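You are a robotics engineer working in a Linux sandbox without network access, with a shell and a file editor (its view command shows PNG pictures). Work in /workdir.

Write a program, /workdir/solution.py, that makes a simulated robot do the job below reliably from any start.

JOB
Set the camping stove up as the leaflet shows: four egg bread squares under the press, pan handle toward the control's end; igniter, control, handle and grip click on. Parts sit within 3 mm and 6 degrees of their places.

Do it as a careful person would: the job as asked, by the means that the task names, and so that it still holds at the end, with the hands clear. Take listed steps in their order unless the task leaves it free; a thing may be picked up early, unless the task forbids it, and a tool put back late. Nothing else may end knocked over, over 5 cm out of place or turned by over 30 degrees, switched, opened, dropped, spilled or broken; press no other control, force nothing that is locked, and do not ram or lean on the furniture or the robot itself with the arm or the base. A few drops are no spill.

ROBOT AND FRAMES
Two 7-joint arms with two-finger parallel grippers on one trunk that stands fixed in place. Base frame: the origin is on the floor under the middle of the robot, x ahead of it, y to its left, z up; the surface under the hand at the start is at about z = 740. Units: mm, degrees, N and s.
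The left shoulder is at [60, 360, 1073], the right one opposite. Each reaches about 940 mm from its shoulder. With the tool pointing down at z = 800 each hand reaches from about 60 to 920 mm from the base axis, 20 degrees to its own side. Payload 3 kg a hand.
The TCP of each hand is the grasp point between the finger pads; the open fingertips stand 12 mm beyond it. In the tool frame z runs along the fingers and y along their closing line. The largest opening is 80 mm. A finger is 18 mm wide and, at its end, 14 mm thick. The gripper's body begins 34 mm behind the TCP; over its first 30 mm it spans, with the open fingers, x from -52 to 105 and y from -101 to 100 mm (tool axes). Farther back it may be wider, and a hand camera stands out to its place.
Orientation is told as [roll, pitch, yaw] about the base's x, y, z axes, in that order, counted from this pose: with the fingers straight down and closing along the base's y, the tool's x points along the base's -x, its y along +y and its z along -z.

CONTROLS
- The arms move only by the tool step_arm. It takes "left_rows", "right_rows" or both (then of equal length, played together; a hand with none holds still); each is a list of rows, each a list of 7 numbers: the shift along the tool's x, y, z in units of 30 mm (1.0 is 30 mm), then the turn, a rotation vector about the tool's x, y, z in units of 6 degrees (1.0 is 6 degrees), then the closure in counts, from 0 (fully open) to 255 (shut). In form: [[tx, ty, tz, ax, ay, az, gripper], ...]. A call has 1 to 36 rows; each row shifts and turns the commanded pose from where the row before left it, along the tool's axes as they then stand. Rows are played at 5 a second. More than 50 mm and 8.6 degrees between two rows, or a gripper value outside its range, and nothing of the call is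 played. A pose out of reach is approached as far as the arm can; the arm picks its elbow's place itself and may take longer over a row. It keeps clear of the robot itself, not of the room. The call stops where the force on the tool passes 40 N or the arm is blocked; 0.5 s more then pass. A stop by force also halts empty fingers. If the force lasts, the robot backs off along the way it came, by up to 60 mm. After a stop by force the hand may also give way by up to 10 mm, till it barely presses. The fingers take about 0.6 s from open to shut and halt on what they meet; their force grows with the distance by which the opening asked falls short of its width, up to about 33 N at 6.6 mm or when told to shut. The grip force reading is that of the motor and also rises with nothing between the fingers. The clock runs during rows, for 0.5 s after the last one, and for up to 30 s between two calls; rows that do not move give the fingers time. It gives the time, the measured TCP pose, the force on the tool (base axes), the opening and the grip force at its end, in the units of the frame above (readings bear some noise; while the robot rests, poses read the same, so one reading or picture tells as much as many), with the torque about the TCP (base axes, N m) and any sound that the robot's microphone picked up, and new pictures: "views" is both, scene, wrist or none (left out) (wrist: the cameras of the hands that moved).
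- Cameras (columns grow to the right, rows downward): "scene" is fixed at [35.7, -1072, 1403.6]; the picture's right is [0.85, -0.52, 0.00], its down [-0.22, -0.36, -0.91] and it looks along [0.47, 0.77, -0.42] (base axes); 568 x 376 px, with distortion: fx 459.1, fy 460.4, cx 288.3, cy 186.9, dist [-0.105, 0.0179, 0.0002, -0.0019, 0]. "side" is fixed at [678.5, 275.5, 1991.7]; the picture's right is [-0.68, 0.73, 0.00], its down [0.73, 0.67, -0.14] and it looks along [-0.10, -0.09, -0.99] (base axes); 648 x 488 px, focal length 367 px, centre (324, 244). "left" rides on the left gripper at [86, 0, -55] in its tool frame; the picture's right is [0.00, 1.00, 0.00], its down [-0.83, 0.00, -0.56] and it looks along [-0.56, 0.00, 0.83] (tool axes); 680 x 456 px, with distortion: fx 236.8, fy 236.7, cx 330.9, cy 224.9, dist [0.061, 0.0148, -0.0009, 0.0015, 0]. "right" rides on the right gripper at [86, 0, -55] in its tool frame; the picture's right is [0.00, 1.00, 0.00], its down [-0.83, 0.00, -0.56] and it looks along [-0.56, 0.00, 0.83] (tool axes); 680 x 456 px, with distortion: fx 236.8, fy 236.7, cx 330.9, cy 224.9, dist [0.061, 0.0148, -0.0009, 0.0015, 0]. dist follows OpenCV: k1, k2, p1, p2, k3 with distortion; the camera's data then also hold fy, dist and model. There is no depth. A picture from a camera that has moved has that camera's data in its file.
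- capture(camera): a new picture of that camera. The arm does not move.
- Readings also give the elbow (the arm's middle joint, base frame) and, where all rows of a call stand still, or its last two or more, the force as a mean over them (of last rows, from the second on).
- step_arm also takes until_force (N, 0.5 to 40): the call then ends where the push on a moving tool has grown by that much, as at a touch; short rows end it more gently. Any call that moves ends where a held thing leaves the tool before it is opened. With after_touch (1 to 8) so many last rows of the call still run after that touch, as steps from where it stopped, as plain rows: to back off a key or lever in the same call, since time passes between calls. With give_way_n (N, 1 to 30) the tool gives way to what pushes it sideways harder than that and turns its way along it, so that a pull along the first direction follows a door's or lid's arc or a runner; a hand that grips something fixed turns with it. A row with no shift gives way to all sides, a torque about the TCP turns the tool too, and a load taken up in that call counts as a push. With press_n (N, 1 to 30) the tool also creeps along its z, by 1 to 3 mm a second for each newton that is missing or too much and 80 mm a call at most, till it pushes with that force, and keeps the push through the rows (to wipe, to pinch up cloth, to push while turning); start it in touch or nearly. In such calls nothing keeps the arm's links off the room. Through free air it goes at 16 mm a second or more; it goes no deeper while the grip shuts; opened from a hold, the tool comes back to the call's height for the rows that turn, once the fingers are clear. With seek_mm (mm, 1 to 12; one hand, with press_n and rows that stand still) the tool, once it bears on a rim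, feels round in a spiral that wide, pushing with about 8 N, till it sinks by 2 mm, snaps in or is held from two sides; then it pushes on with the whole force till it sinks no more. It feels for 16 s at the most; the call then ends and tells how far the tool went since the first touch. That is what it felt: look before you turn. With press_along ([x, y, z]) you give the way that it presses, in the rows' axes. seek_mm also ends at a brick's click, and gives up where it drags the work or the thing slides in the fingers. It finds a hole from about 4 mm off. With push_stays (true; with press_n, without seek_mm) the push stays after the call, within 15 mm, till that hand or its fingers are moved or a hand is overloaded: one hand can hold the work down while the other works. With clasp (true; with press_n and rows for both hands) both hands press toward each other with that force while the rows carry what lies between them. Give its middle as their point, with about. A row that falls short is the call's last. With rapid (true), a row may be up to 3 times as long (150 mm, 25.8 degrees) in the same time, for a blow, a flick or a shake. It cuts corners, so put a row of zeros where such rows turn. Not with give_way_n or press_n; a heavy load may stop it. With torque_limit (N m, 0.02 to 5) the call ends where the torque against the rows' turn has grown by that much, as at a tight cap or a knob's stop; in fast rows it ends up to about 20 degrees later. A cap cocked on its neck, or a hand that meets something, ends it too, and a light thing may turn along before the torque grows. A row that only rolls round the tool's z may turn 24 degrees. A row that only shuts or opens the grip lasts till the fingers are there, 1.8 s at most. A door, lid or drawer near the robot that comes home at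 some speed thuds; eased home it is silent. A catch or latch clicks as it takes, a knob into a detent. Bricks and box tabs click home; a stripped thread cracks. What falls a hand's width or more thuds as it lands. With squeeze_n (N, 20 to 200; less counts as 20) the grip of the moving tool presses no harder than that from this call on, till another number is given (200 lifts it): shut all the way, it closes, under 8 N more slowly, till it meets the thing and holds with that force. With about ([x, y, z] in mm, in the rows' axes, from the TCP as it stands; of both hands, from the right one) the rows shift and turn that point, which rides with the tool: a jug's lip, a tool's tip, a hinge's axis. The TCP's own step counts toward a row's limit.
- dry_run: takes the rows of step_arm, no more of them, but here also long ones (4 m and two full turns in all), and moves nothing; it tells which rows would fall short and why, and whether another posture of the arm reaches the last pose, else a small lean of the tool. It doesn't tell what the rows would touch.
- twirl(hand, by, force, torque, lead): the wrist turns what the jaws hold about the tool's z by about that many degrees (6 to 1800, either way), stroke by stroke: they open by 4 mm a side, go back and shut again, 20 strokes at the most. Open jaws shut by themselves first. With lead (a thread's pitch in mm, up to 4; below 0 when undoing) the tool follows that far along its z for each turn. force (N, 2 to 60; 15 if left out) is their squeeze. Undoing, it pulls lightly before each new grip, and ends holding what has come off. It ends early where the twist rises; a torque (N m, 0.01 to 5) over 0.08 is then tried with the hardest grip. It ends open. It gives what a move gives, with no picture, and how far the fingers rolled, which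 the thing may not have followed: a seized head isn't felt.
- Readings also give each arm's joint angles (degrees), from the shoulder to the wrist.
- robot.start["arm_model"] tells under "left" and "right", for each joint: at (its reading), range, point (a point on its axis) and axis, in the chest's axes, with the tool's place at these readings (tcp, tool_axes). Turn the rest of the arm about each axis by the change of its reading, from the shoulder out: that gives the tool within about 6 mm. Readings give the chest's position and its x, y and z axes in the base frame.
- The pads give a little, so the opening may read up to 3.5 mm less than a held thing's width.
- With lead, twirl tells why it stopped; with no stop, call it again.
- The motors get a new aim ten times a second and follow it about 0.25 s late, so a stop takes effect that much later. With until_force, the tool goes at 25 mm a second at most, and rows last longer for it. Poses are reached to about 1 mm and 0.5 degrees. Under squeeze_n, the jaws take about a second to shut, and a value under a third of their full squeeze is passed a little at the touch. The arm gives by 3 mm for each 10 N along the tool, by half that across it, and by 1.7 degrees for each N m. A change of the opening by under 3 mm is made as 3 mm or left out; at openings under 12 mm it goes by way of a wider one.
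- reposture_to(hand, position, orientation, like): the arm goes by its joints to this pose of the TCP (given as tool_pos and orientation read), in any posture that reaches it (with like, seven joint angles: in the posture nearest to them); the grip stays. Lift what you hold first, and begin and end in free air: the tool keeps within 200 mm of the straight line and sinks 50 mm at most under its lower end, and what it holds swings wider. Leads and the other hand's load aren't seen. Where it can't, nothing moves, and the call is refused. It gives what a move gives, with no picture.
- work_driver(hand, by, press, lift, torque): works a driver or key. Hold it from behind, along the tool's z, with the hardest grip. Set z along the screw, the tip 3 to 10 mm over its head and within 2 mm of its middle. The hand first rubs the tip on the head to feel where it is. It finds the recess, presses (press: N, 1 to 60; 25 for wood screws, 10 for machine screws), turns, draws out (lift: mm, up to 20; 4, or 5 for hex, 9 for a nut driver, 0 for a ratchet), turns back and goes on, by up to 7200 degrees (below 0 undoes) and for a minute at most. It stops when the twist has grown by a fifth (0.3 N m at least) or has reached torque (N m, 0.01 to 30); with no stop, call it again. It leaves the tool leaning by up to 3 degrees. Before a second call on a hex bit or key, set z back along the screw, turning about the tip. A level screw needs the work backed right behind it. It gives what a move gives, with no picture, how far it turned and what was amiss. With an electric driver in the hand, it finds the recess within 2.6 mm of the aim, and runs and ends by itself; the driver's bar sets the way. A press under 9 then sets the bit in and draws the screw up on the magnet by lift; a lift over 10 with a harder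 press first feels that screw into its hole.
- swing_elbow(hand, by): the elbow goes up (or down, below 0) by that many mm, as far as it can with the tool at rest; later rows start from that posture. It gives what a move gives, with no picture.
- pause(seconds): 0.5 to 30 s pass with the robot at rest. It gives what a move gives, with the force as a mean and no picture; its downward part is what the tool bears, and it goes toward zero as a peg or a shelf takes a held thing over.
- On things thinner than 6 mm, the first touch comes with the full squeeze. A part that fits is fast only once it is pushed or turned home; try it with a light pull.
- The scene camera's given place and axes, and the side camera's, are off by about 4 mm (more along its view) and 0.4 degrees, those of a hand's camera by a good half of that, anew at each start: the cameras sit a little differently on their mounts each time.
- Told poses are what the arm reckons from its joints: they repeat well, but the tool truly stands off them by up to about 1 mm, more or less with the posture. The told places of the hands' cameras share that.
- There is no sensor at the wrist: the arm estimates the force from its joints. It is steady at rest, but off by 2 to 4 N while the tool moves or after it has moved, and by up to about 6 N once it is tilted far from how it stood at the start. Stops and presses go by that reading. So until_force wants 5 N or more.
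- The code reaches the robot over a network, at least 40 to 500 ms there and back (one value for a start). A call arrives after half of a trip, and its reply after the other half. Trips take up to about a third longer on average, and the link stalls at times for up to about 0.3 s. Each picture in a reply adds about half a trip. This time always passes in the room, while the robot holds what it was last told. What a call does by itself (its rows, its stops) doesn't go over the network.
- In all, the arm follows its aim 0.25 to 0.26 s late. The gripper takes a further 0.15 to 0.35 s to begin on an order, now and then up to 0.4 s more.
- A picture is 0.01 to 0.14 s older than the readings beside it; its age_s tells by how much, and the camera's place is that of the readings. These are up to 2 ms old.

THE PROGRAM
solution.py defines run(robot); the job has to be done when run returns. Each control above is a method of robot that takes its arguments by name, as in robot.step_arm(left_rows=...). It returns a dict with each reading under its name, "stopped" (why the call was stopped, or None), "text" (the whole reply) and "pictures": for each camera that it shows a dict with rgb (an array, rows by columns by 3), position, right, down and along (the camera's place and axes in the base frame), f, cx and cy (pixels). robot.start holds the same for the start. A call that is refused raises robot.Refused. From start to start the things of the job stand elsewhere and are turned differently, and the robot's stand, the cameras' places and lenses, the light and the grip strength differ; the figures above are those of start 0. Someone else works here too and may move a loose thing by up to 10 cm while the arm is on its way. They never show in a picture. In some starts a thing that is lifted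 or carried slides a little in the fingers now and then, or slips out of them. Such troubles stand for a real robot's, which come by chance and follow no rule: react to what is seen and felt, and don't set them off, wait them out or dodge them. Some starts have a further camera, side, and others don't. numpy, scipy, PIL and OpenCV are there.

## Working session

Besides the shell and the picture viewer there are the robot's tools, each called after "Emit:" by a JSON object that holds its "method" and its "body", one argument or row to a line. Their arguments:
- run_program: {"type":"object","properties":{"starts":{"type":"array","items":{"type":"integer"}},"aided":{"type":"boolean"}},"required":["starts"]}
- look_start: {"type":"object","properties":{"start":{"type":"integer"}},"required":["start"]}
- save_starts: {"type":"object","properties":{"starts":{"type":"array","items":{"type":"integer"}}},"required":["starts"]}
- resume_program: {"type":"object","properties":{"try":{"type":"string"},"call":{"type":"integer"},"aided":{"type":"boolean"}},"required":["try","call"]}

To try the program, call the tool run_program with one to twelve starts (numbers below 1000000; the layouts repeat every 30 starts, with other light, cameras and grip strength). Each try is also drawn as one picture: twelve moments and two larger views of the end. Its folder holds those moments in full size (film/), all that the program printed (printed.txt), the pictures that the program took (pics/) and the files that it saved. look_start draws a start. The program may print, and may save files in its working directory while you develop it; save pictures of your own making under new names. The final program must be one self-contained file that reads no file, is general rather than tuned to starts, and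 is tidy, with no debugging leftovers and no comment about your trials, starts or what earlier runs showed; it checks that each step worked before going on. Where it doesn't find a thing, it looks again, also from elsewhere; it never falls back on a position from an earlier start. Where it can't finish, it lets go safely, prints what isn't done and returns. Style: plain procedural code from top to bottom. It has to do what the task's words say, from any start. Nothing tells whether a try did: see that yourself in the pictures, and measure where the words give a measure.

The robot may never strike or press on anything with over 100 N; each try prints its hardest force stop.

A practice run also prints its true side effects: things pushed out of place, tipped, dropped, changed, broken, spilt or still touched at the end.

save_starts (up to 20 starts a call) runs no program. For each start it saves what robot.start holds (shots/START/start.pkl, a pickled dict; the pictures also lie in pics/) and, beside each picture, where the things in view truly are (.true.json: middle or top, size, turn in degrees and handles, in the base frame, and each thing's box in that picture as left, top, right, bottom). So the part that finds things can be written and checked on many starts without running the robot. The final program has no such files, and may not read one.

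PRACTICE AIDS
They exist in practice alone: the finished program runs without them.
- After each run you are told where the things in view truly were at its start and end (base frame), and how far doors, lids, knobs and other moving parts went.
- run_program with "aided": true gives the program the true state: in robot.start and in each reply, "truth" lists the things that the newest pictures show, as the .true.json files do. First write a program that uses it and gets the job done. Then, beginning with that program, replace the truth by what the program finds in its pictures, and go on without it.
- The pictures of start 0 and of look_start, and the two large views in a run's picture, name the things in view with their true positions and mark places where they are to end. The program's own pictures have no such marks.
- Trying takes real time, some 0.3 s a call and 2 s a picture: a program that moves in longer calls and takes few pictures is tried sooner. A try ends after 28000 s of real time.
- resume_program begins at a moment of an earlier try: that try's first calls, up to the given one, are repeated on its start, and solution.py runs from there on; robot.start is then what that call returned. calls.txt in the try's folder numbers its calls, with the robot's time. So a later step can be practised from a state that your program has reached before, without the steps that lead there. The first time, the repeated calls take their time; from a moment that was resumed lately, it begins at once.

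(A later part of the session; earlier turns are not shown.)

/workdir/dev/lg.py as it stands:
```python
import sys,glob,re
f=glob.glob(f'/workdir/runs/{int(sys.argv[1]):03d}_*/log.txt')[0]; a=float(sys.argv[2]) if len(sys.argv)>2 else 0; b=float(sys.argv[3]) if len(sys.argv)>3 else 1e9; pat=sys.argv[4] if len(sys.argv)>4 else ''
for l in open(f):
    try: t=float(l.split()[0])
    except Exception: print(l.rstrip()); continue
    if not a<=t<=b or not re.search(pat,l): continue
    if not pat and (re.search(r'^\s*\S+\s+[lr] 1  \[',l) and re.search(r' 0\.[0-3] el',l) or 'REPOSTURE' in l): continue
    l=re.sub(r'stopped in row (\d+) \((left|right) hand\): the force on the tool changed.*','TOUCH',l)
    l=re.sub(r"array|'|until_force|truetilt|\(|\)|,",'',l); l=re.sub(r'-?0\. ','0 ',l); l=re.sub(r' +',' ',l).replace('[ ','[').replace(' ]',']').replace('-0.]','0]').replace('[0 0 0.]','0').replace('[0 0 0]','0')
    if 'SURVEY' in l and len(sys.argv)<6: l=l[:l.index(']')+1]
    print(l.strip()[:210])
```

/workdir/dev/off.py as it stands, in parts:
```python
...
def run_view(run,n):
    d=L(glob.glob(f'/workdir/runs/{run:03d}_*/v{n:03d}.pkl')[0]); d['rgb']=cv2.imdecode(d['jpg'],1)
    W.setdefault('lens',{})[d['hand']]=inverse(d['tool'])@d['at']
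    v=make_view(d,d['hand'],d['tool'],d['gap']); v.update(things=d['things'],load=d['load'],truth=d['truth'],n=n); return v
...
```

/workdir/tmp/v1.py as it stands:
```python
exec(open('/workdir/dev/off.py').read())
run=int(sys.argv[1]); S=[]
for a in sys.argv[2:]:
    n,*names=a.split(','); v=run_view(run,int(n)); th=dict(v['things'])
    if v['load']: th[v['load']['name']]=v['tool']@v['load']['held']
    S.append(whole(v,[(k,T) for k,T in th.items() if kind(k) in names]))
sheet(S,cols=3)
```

```bash
cd /workdir; sed -i "s|f=glob.glob(f'/workdir/runs/{int(sys.argv\[1\]):03d}_\*/log.txt')\[0\]|r,_,st=sys.argv[1].partition('_'); f=glob.glob(f'/workdir/runs/{int(r):03d}_start{st or \"*\"}/log.txt')[0]|" dev/lg.py && sed -i "s|d=L(glob.glob(f'/workdir/runs/{run:03d}_\*/v{n:03d}.pkl')\[0\])|r,_,st=str(run).partition('_'); d=L(glob.glob(f'/workdir/runs/{int(r):03d}_start{st or \"*\"}/v{n:03d}.pkl')[0])|" dev/off.py && sed -i 's/run=int(sys.argv\[1\])/run=sys.argv[1]/' tmp/v1.py; python3 dev/lg.py 23_6 0 560 'MISFIT|PRINT|PLAN|snap|seek|load' | cut -c1-150;  python3 dev/lg.py 23_6 560 900 | cut -c1-170
```

```text
29.1 PLAN igniter right layover c39.9 take [818.1 -217.3 753.3 0 0 62.2] put [401.1 222.6 753.3 0 0 240]
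46.6 PRINT igniter: it is no longer where it was
82.5 PLAN igniter right layover c48.8 take [773. -141.1 755.2 -15. -0.9 93.4] put [453.3 -217.5 755.2 0 15. 0]
111.9 load igniter prior | err [-0.4 -0.5] z 8.4 yaw 0.0 90 gap 23.4
118.7 PLAN igniter right layover c21.7 take [452.7 -212.2 756.2 -42. -0.1 90.2] put [693.3 26.6 814.6 40.5 25.8 122.4]
135.9 load igniter prior | err [0.2 0.1] z -0.7 yaw 0.0 0 gap 12.9
142.7 PLAN igniter left final c3.3 take [688. 35.2 812.8 3.4 3.7 -42.6] put [588.7 145.1 817. 2.3 4.4 -27.6]
168.2 load igniter prior | err [0.9 -0.4] z -0.5 yaw 0.0 1 gap 14.0
175.9 l 6 {press_n: 15} [589.8 145.1 816.9] F [-0.8 0.5 14.0] gap 14.0 34.6 el14 snap
179.1 PLAN control left final c1.4 take [543.4 -141. 755. 2.2 4.5 -26.2] put [579.5 26.2 814. 4.2 2.7 -57.6]
194.3 load control prior | err [0.9 0.9] z 0.0 yaw -2.3 0 gap 32.9
205.7 l 6 {press_n: 25} [578.8 27.0 812.4] F [-2.9 1.0 25.0] gap 32.9 34.9 el33 snap
209.8 PLAN handle right layover c22.7 take [765.8 -97.8 754.7 0.5 5. -6.] put [521.9 -164.4 754.7 2.5 4.3 -30]
236.6 load handle prior | err [-0.6 0.1] z 1.0 yaw -0.0 1 gap 21.3
243.3 PLAN bread 2 left layover c15.6 take [801.9 172.5 758.5 2.3 4.5 -27.] put [457.8 -25. 758.5 0 5. 0]
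270.1 load bread 2 prior | err [-0.1 -0.1] z 0.3 yaw -0.1 0 gap 43.4
276.8 PLAN bowl left final c0.7 take [645.6 536.2 758.4 2.8 9.9 45.] put [653.5 72.6 816.4 7.1 7.5 17.5]
298.3 load bowl prior | err [-2.2 0.3] z 3.2 yaw 0.0 1 gap 3.1
305.2 MISFIT bowl 0.3 0.1 0.0
305.2 PLAN base right final c1.9 take [460 94.2 755. 0 0 0] put [628.9 147. 817. 0 0 -27.6]
331.2 load base prior | err [-1.4 -0.1] z -0.1 yaw 0.0 0 gap 52.8
338.3 MISFIT base 0.0 -0.2 0.0
338.3 PLAN ring left final c1.7 take [609.7 -63.6 755.4 9.7 -2.6 -105.] put [629.4 146.5 835.4 4.6 8.9 -27.4]
367.0 load ring prior | err [0 -0.3] z -0.4 yaw 0.0 0 gap 54.9
373.7 MISFIT ring 0.3 -0.8 0.0
373.7 PLAN cover right final c1.4 take [728.5 -208.3 755. -3.5 3.5 45.] put [629.3 146.9 841.5 -2.3 -4.4 152.5]
398.9 load cover prior | err [-1. 0.2] z 0.2 yaw 0.0 0 gap 54.9
405.8 MISFIT cover 0.0 -0.0 0.0
405.8 PLAN stand left final c0.3 take [775.6 531.1 785. 0 0 -129.4] put [668.4 110.7 846. 0 0 -42.4]
436.9 load stand prior | err [0.5 -0.1] z 0.7 yaw 0.4 0 gap 4.9
443.6 MISFIT stand 0.3 0.6 -0.0
443.6 PLAN pan left final c0.8 take [580.6 440.8 760 -8.6 5.6 -3.8] put [707.4 150.6 868. 4.6 9.2 -87.2]
468.2 load pan prior | err [-1.5 -1.2] z 1.4 yaw -0.7 1 gap 3.1
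479.1 MISFIT pan 0.8 1.9 -0.7
479.1 PLAN pan left final c0.1 take [709.3 149. 868. -0.3 9. -88.3] put [707.3 150.6 868. -0.4 9. -87.6]
499.7 MISFIT pan -0.7 0.2 0.4
499.7 PLAN handle right final c3.5 take [466.1 -131.7 755.4 5. 8.6 149.8] put [634. 47.7 886.7 10 0.5 92.8]
526.3 load handle prior | err [0.3 0.4] z 0.4 yaw 0.6 0 gap 22.8
538.5 load handle prior | err [0.6 -0.2] z 0.4 yaw 0.7 0 gap 22.8
550.1 r 3 {press_n: 12 seek_mm: 5} [635.3 46.5 884.9] F [-3.3 -0.9 2.0] gap 22.8 35.3 el18 stopped in row 3 right hand: it sank and bears again or is 
553.8 r 6 {press_n: 15} [635.1 46.0 883.8] F [-0.5 1.8 14.5] gap 22.8 35.5 el18 snap
568.2 fit stove v [54] s=0.69 d [-0.2 0.2 0] 0 | err [0 0.9] z 0.0 yaw 0.4 0
568.2 fit pan v [54] s=0.64 d [0.5 -1.4 0] 0 | err [-0.3 1.] z -0.0 yaw -0.3 0
568.2 MISFIT pan 0.2 1.1 0.4
568.2 PLAN bread 1 left final c1.9 take [734.3 292.1 758.5 -10 -0.5 92.7] put [591.1 183.2 870.1 -0.5 10 2.7]
568.2 PLAN bread 3 right final c10.1 take [783.9 -20.8 758.5 -1.1 -4.9 166.7] put [579.4 182.6 870.1 0.2 -5. 182.7]
568.2 PLAN bread 4 left final c6.3 take [790.9 92.9 758.5 0.8 -4.9 -171.2] put [601.9 183.7 870.1 -0.2 5. 2.7]
568.2 PLAN bread 2 left final c1.1 take [458.3 -25. 758.5 0 10 0.2] put [591.1 183.2 870.1 -0.5 10 2.7]
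568.2 PLAN bread 1 left final c1.1 take [458.3 -25. 758.5 0 10 0.2] put [591.1 183.2 870.1 -0.5 10 2.7]
585.9 fit bread 1 v [55] s=0.72 d [0.1 0.1 0] [0 0 -0.2] | err [0.8 0.1] z 0.0 yaw 0.0 0
589.7 l 8 {: 7} [458.5 -25.2 758.6] F [-0.7 -0.2 0.5] gap 63.0 0.1 el59
590.9 l 1 [458.7 -25.2 759.0] F [-0.3 -0.3 1.4] gap 43.8 2.0 el58
596.0 load bread 1 prior | err [1. 0.4] z 0.4 yaw -0.4 1 gap 43.8
596.0 fit bread 1 v [56] s=0.48 d [0.5 0.6 0] [1.5 -0.8 -0.3] | err [1.4 0.9] z 0.4 yaw -0.7 1
596.0 fit bread 1 v [56] s=0.55 d [5.7 0.3 -4.4] [0.2 -3.1 0.1] | err [6.7 0.7] z -3.9 yaw -0.3 1
596.0 fit pan v [56] s=0.70 d [0.5 -0.1 0] [0 0 -0.3] | err [0.1 0.9] z -0.0 yaw -0.5 0
600.0 l 8 {: 5} [591.8 179.0 870.8] F [-0.7 -0.7 0.4] gap 43.8 2.0 el30
602.8 fit pan v [57] s=0.69 d [-0.2 -0.6 0] [0 0 -0.3] | err [-0.2 0.3] z -0.0 yaw -0.8 0
602.8 fit bread 1 v [57] s=0.77 d [-0.7 -0.4 0] [0 0 0.7] | err [-0.2 0.3] z -0.4 yaw 0.1 0
602.8 MISFIT bread 1 4.5 -0.7 0.9
609.6 l 8 {: 5} [591.3 190.9 870.9] F [-0.7 -0.6 1.0] gap 79.8 0.1 el23
613.7 fit pan v [58] s=0.67 d [0.2 0.1 0] [0 0 0.4] | err [0.1 0.4] z -0.0 yaw -0.4 0
613.7 fit bread 1 v [58] s=0.75 d [0.9 0.6 0] [0 0 -0.2] | err [0.4 0.4] z -0.4 yaw 0.9 0
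613.7 MISFIT bread 1 -0.8 0.3 0.3
613.7 PLAN bread 3 right final c11.0 take [783.9 -20.8 758.5 -1.1 -4.9 166.7] put [654.9 185.5 870.1 0.2 -5. 182.6]
613.7 PLAN bread 4 left final c6.2 take [790.9 92.9 758.5 0.8 -4.9 -171.2] put [677.4 186.5 870.1 -0.2 5. 2.6]
613.7 PLAN bread 2 left final c1.8 take [734.3 292.1 758.5 -10 -0.5 92.7] put [666.7 186.1 870.1 -0.4 10 2.6]
613.7 PLAN bread 2 left final c1.8 take [734.3 292.1 758.5 -10 -0.5 92.7] put [666.7 186.1 870.1 -0.4 10 2.6]
620.0 fit bread 2 v [59] s=0.70 d [0.6 0.7 0] [0 0 0.5] | err [0 0.2] z 0.0 yaw 0.2 0
624.1 l 9 {: 7} [734.3 292.8 758.5] F [0.1 -0.7 1.1] gap 63.7 0.2 el3
625.7 l 1 [734.3 292.8 758.7] F [0.2 -0.6 1.3] gap 36.8 11.0 el3 stopped in row 1 left hand: the held thing left the tool; the commanded pose is now the measured one
631.6 load bread 2 prior | err [75.8 -1.6] z 49.4 yaw 0.6 0 gap 43.0
631.6 fit bread 2 v [60] s=0.05 d [-1.3 -0.3 0] [-1. 4.7 -0.1] | err [74.5 -1.9] z 49.4 yaw 0.5 0
631.6 fit bread 2 v [60] s=0.32 d [-11.3 -0.2 -10.9] [1.1 3.6 -0.4] | err [64.6 -1.8] z 38.5 yaw 0.2 0
631.6 fit pan v [60] s=0.66 d [0.2 0.4 0] 0 | err [0.3 0.8] z -0.0 yaw -0.5 0
635.6 l 9 {: 5} [676.6 182.3 881.2] F [-1.5 -0.1 0.8] gap 43.0 0.0 el27
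638.5 fit pan v [61] s=0.65 d [-1.6 -0.1 0] [0 0 0.1] | err [-1.3 0.7] z -0.0 yaw -0.4 0
638.5 fit bread 2 v [61] s=0.34 d [0.3 -5.2 0] [0 0 -0.2] | err [75.9 -6.3] z -0.4 yaw 0.3 0
638.5 MISFIT bread 2 9.7 1.7 -0.3
645.1 l 8 {: 5} [664.7 190.0 871.2] F [0.0 0.1 0.8] gap 79.8 0.0 el23
649.8 fit pan v [62] s=0.69 d [1.7 -0.8 0] [0 0 0.3] | err [0.5 -0.1] z -0.0 yaw -0.1 0
649.8 fit bread 2 v [62] s=0.25 d [-6.5 -4.4 0] [0 0 0.3] | err [69. -1.] z -0.4 yaw 0.6 0
649.8 MISFIT bread 2 3.4 -6.5 -0.2
658.2 l 9 {: 5} [673.0 186.8 870.7] F [-1.3 0.5 1.1] gap 79.8 0.0 el60
662.5 fit pan v [63] s=0.67 d [0.4 0.1 0] [0 0 -0.2] | err [0.9 0] z -0.0 yaw -0.3 0
662.5 fit bread 2 v [63] s=0.41 d [-5.2 3.8 0] [0 0 0.1] | err [70.3 3.2] z -0.4 yaw 0.7 0
662.5 MISFIT bread 2 -0.7 -5.4 -0.0
668.7 l 9 {: 5} [674.6 186.1 870.5] F [-0.3 -0.8 0.3] gap 79.8 0.0 el59
672.7 fit pan v [64] s=0.66 d [-0.2 0 0] 0 | err [0.7 0] z -0.0 yaw -0.3 0
672.7 fit bread 2 v [64] s=0.44 d [-6. 4. 0.] [0 0 -0.2] | err [69.8 7.4] z -0.4 yaw 0.5 0
672.7 MISFIT bread 2 -5.0 -5.5 -0.2
678.9 l 9 {: 5} [673.5 186.9 870.1] F [-0.3 -1.3 0.4] gap 79.8 0.2 el58
683.0 fit pan v [65] s=0.68 d [0 0.9 0] [0 0 -0.3] | err [0.5 0.9] z -0.0 yaw -0.5 0
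683.0 fit bread 2 v [65] s=0.44 d [-5.7 -0.1 0] [0 0 0.1] | err [69.6 7.6] z -0.4 yaw 0.6 0
683.0 MISFIT bread 2 -4.4 -5.9 0.1
683.0 PLAN bread 3 None
683.0 PLAN bread 4 None
683.0 PLAN bread 2 None
683.0 PLAN bread 2 None
683.0 DRAG bread 2 left [665. 202.5 881. 0 0 0] [-23.1 -87. 0]
696.8 l 1 [400.0 370.1 1150.1] F [-1.2 -0.2 -0.3] gap 0.0 27.9 el3
701.9 fit bread 2 v [66] s=0.28 d [1.1 4.2 0] [0 0 -0.5] | err [70.7 11.8] z -0.4 yaw 0.0 0
701.9 PLAN bread 3 None
701.9 PLAN bread 4 None
701.9 PLAN bread 2 None
701.9 PLAN bread 2 None
701.9 DRAG bread 2 left [662.5 207.5 881. 0 0 0] [-22.6 -87.1 0]
708.0 l 1 [665.1 202.9 950.9] F [-0.5 -0.5 0.6] gap 0.0 27.5 el15
709.3 fit bread 2 v [67] s=0.28 d [3.5 0.4 0] [0 0 0.1] | err [74.2 12.2] z -0.4 yaw 0.2 0
709.3 PLAN bread 3 None
709.3 PLAN bread 4 None
709.3 PLAN bread 2 None
709.3 PLAN bread 2 None
709.3 DRAG bread 2 left [667.5 207.5 881. 0 0 0] [-23. -87. 0.]
715.7 l 1 [663.0 207.6 950.9] F [-0.5 -0.8 0.4] gap 0.0 27.2 el15
717.0 fit bread 2 v [68] s=0.28 d [0.1 0.1 0] [0 0 -0.4] | err [74.3 12.2] z -0.4 yaw -0.2 0
720.9 l 8 {: 7} [668.1 207.3 903.4] F [-0.3 -1.2 0.9] gap 0.0 27.0 el17
723.5 l 10 {: 6} [667.5 208.2 877.7] F [0.0 0.3 0.7] gap 0.0 27.0 el18
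731.1 l 35 {press_n: 4} [644.7 121.8 864.6] F [-0.5 2.1 5.0] gap 0.0 27.2 el21
733.5 fit bread 2 v [69] s=0.13 d [-5.2 7.2 0] [0 0 6.] | err [-165.9 20.4] z 111.6 yaw -3.2 0
733.5 PRINT bread 2: it did not follow the fingers
763.0 SURVEY missing []
763.0 PLAN bread 2 right final c11.0 take [784. -20.8 758.5 -1.1 -4.9 166.8] put [655.1 185.3 870.1 0.2 -5. 182.6]
763.0 PLAN bread 3 left final c6.1 take [791.2 92.9 758.5 0.8 -4.9 -171.3] put [677.6 186.3 870.1 -0.2 5. 2.6]
763.0 PLAN bread 4 left final c1.8 take [719. 288.5 758.5 -4.8 8.8 -151.6] put [666.9 185.8 870.1 -0.5 10 -177.4]
763.0 PLAN bread 2 left final c1.8 take [719. 288.5 758.5 -4.8 8.8 -151.6] put [666.9 185.8 870.1 -0.5 10 -177.4]
780.2 fit bread 2 v [77] s=0.53 d [2.6 1.6 0] [0 0 -1.8] | err [1.2 0.8] z 0.0 yaw -1.4 0
784.3 l 9 {: 7} [721.9 290.6 758.3] F [-0.4 -0.5 0.4] gap 63.7 0.0 el11
785.5 l 1 [722.0 290.6 758.7] F [-0.9 -0.5 2.0] gap 42.7 20.5 el11
786.0 l 5 [721.8 290.4 759.5] F [-0.2 -0.6 0.7] gap 43.8 0.1 el11 stopped in row 1 left hand: the held thing left the tool; the commanded pose is now the measured one
786.0 load bread 2 prior | err [0.8 0.9] z 0.8 yaw 0.2 0 gap 43.8
786.0 fit bread 2 v [78] s=0.40 d [-0.2 0.8 0.1] [2.8 -0.7 -0.1] | err [0.6 1.7] z 0.9 yaw 0.1 0
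786.0 fit bread 2 v [78] s=0.48 d [-0.9 0.2 -0.3] [2.3 -0.9 -0.2] | err [-0.1 1.1] z 0.5 yaw -0.0 0
790.6 load bread 2 prior | err [-53.1 -104.2] z 161.8 yaw -24.3 0 gap 43.0
790.6 fit bread 2 v [79] s=0.08 d [0 0.3 -0.1] [1. 0.5 0] | err [-53.1 -103.9] z 161.8 yaw -24.3 0
790.6 fit bread 2 v [79] s=0.84 d [4.1 -0.1 0.4] [-0.3 -14.3 0.6] | err [-49. -104.3] z 162.2 yaw -23.6 0
790.6 fit pan v [79] s=0.03 d [0.8 -0.3 0] [0 0 -0.1] | err [-8.8 278.8] z 108.0 yaw 43.5 0
790.6 fit pan v [79] s=0.08 d [8.5 -4.9 0] [0 0 -4.6] | err [-2.4 274.2] z 108.0 yaw 39.0 0
790.6 PRINT bread 2: the pan is no longer where it was
798.6 l 9 {: 5} [721.8 290.8 771.4] F [0.4 -0.7 1.4] gap 43.0 0.1 el9 TOUCH
833.9 SURVEY missing []
833.9 PLAN bread 2 left final c6.2 take [790.7 92.6 758.5 0.8 -4.9 -171.1] put [677.4 186.2 870.1 -0.2 5. 2.6]
833.9 PLAN bread 3 right final c10.9 take [783.8 -21.1 758.5 -1.2 -4.9 166.7] put [654.9 185.2 870.1 0.2 -5. 182.6]
833.9 PLAN bread 4 None
833.9 PLAN bread 2 left final c6.2 take [790.7 92.6 758.5 0.8 -4.9 -171.1] put [677.4 186.2 870.1 -0.2 5. 2.6]
852.4 fit bread 2 v [87] s=0.58 d [0.8 1. 0] [0 0 1.5] | err [-0.3 0.3] z 0.0 yaw -0.6 0
856.3 l 8 {: 7} [791.8 93.1 759.2] F [-1.3 -1.2 0.6] gap 63.0 0.1 el19
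857.5 l 1 [791.9 93.1 759.5] F [-0.8 -0.8 1.1] gap 43.8 2.2 el19
865.8 load bread 2 prior | err [0.3 0.4] z 0.2 yaw -0.4 0 gap 43.8
865.8 fit bread 2 v [88] s=0.30 d [0.2 -1.2 0] [-2.1 0.1 0.8] | err [0.5 -0.8] z 0.2 yaw 0.4 0
865.8 fit bread 2 v [88] s=0.53 d [7.4 0.2 -6.1] [-1.2 -4.7 -0.1] | err [7.7 0.6] z -5.9 yaw -0.5 0
865.8 fit pan v [88] s=0.11 d [0.2 1.7 0] [0 0 0.1] | err [-9.6 280.8] z 108.0 yaw 43.6 0
865.8 fit pan v [88] s=0.29 d [1.2 5.3 0] [0 0 -0.3] | err [-8.7 284.4] z 108.0 yaw 43.2 0
869.9 l 9 {: 5} [673.7 185.5 876.8] F [-0.6 0.0 1.2] gap 43.8 2.0 el42
872.7 fit pan v [89] s=0.22 d [0.4 -2.4 0] 0 | err [-8.3 282.1] z 108.0 yaw 43.3 0
872.7 fit bread 2 v [89] s=0.14 d [0.6 6. 0] [0 0 -3.9] | err [16.4 -10.6] z 53.6 yaw 21.4 79
872.7 PRINT bread 2: it is not where it was put
874.4 PRINT gave up dev limit
874.4 END real 730 cpu 73
```

```bash
cd /workdir
python3 dev/lg.py 23_9 0 400 'MISFIT|PRINT|PLAN|snap|seek|load|control|cover' | cut -c1-150; python3 dev/lg.py 23_6 170 215 control | cut -c1-150
```

```text
28.7 SURVEY missing []
28.7 PLAN igniter right layover c58.5 take [513. 69.8 756.2 -10.1 -28.2 160.3] put [403.8 103.2 756.2 -15. 26. 30]
61.3 load igniter prior | err [0.7 -0.2] z 6.8 yaw 0.0 90 gap 24.9
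68.0 PLAN igniter right layover c20.3 take [401.9 107.1 756.2 -39.2 -15.1 111.1] put [693.8 -76.4 814.6 46.4 12.3 104.8]
96.0 load igniter prior | err [0 0.1] z 0.1 yaw 0.0 2 gap 13.2
102.7 PLAN igniter right final c3.1 take [689.9 -66.1 812.8 -2.5 4.3 29.8] put [597. 47.9 817. -2.5 4.3 29.8]
128.2 load igniter prior | err [0.5 0.6] z 0.2 yaw 0.0 0 gap 13.8
136.0 r 6 {press_n: 15} [597.7 47.7 817.0] F [-0.7 2.6 13.9] gap 13.8 30.5 el34 snap
139.2 PLAN control left final c1.3 take [401.1 -108.8 755. 4.3 2.6 -58.2] put [580.9 -70.8 814. 2.5 -4.3 -150.2]
154.4 fit control v [16] s=0.59 d [-0.4 1.2 0] 0 | err [-0.5 0.6] z 0.0 yaw 1.8 0
165.7 load control prior | err [1.2 1.2] z 0.6 yaw -2.8 0 gap 33.0
165.7 fit control v [17] s=0.44 d [-1. -0.5 0.1] 0 | err [0.2 0.7] z 0.7 yaw -2.8 0
165.7 fit control v [17] s=0.65 d [-3.4 -2. -2.5] [-2.1 3.6 0] | err [-2.2 -0.8] z -1.9 yaw -2.7 0
177.5 l 3 {press_n: 12 seek_mm: 5} [581.7 -71.3 813.7] F [-0.8 -1.6 1.5] gap 33.0 31.0 el65 stopped in row 3 left hand: it sank and bears again or is 
182.9 l 6 {press_n: 20} [581.8 -70.8 812.5] F [-2.8 2.9 19.4] gap 33.0 30.6 el65 snap
185.9 PLAN grip right layover c14.5 take [648.9 -170 762. 5. 0 -90] put [402.6 102.7 762. -4.3 2.5 60]
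216.8 load grip prior | err [-0.4 -1.1] z 0.1 yaw 0.0 0 gap 31.5
223.5 PLAN bowl left final c1.0 take [557.1 451.2 758.4 -2.5 10 75.] put [638.4 -30.8 816.4 9. 5. -0.1]
253.1 load bowl prior | err [4.4 0.6] z 0.9 yaw 0.0 0 gap 2.7
260.0 MISFIT bowl 0.5 -0.1 0.0
260.0 PLAN base left final c2.8 take [386.2 -199.3 755. 0 0 0] put [637.7 47.9 817. 0 0 -0.2]
288.0 load base prior | err [-0.5 0.7] z -0.6 yaw 0.0 0 gap 52.5
294.8 MISFIT base 0.3 -0.4 0.0
294.8 PLAN ring right final c1.4 take [660.8 -252.8 754.7 -1.3 4.8 15.] put [637.7 47.3 834.7 0 5. 0.3]
319.6 load ring prior | err [-0.1 -0.1] z 0.7 yaw 0.0 0 gap 55.5
326.5 MISFIT ring -0.9 0.3 0.0
326.5 PLAN cover right final c0.2 take [788.9 -261.7 755. 0 0 0] put [636.9 47. 841.5 0 0 -45.]
331.9 fit cover v [30] s=0.51 d [0.4 -0.2 0] 0 | err [0.3 0.1] z 0.0 yaw 0.0 0
343.6 load cover prior | err [-0.4 -0.5] z 0.2 yaw 0.0 0 gap 55.2
343.6 fit cover v [31] s=0.46 d [0.4 -0.5 -0.3] 0 | err [-0.1 -0.9] z -0.1 yaw 0.0 0
343.6 fit cover v [31] s=0.49 d [0.8 -0.9 -0.7] [-0.2 -0.2 0] | err [0.3 -1.3] z -0.5 yaw 0.0 0
350.3 fit cover v [32] s=0.53 d [-2.4 2.9 0] 0 | err [-3.4 2.2] z 0.5 yaw 0.0 0
350.3 MISFIT cover -3.1 -2.2 0.0
350.3 PLAN cover None
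350.3 PRINT cover: no hand can get at it
386.6 SURVEY missing []
386.6 PLAN cover None
386.6 DRAG cover None
386.6 PRINT cover: no hand can get at it
179.1 PLAN control left final c1.4 take [543.4 -141. 755. 2.2 4.5 -26.2] put [579.5 26.2 814. 4.2 2.7 -57.6]
184.3 fit control v [24] s=0.53 d [1. -0.5 0] 0 | err [0.1 -0.4] z 0.0 yaw 2.8 0
194.3 load control prior | err [0.9 0.9] z 0.0 yaw -2.3 0 gap 32.9
194.3 fit control v [25] s=0.50 d [0.6 -0.8 -0.1] 0 | err [1.5 0.1] z -0.1 yaw -2.3 0
194.3 fit control v [25] s=0.60 d [1.6 -2.5 -1.5] [-3.5 -2.3 0] | err [2.5 -1.7] z -1.5 yaw -2.4 0
```

```bash
cd /workdir; ls; wc -l src/*.py dev/*.py
```

```text
dev
pics
runs
shots
show_truth.py
solution.py
src
start0
tmp
   212 src/a_shapes.py
   209 src/b_look.py
   218 src/c_find.py
   265 src/d_arm.py
   193 src/e_plan.py
   144 src/f_survey.py
   139 src/g_job.py
   278 src/h_main.py
    43 dev/ba.py
     5 dev/build.py
    71 dev/fingermodel.py
    24 dev/geo.py
    64 dev/hook.py
   115 dev/kin.py
    11 dev/lg.py
    40 dev/lib0.py
    44 dev/meas.py
    12 dev/mont.py
    94 dev/off.py
     2 dev/sub.py
  2183 total
```

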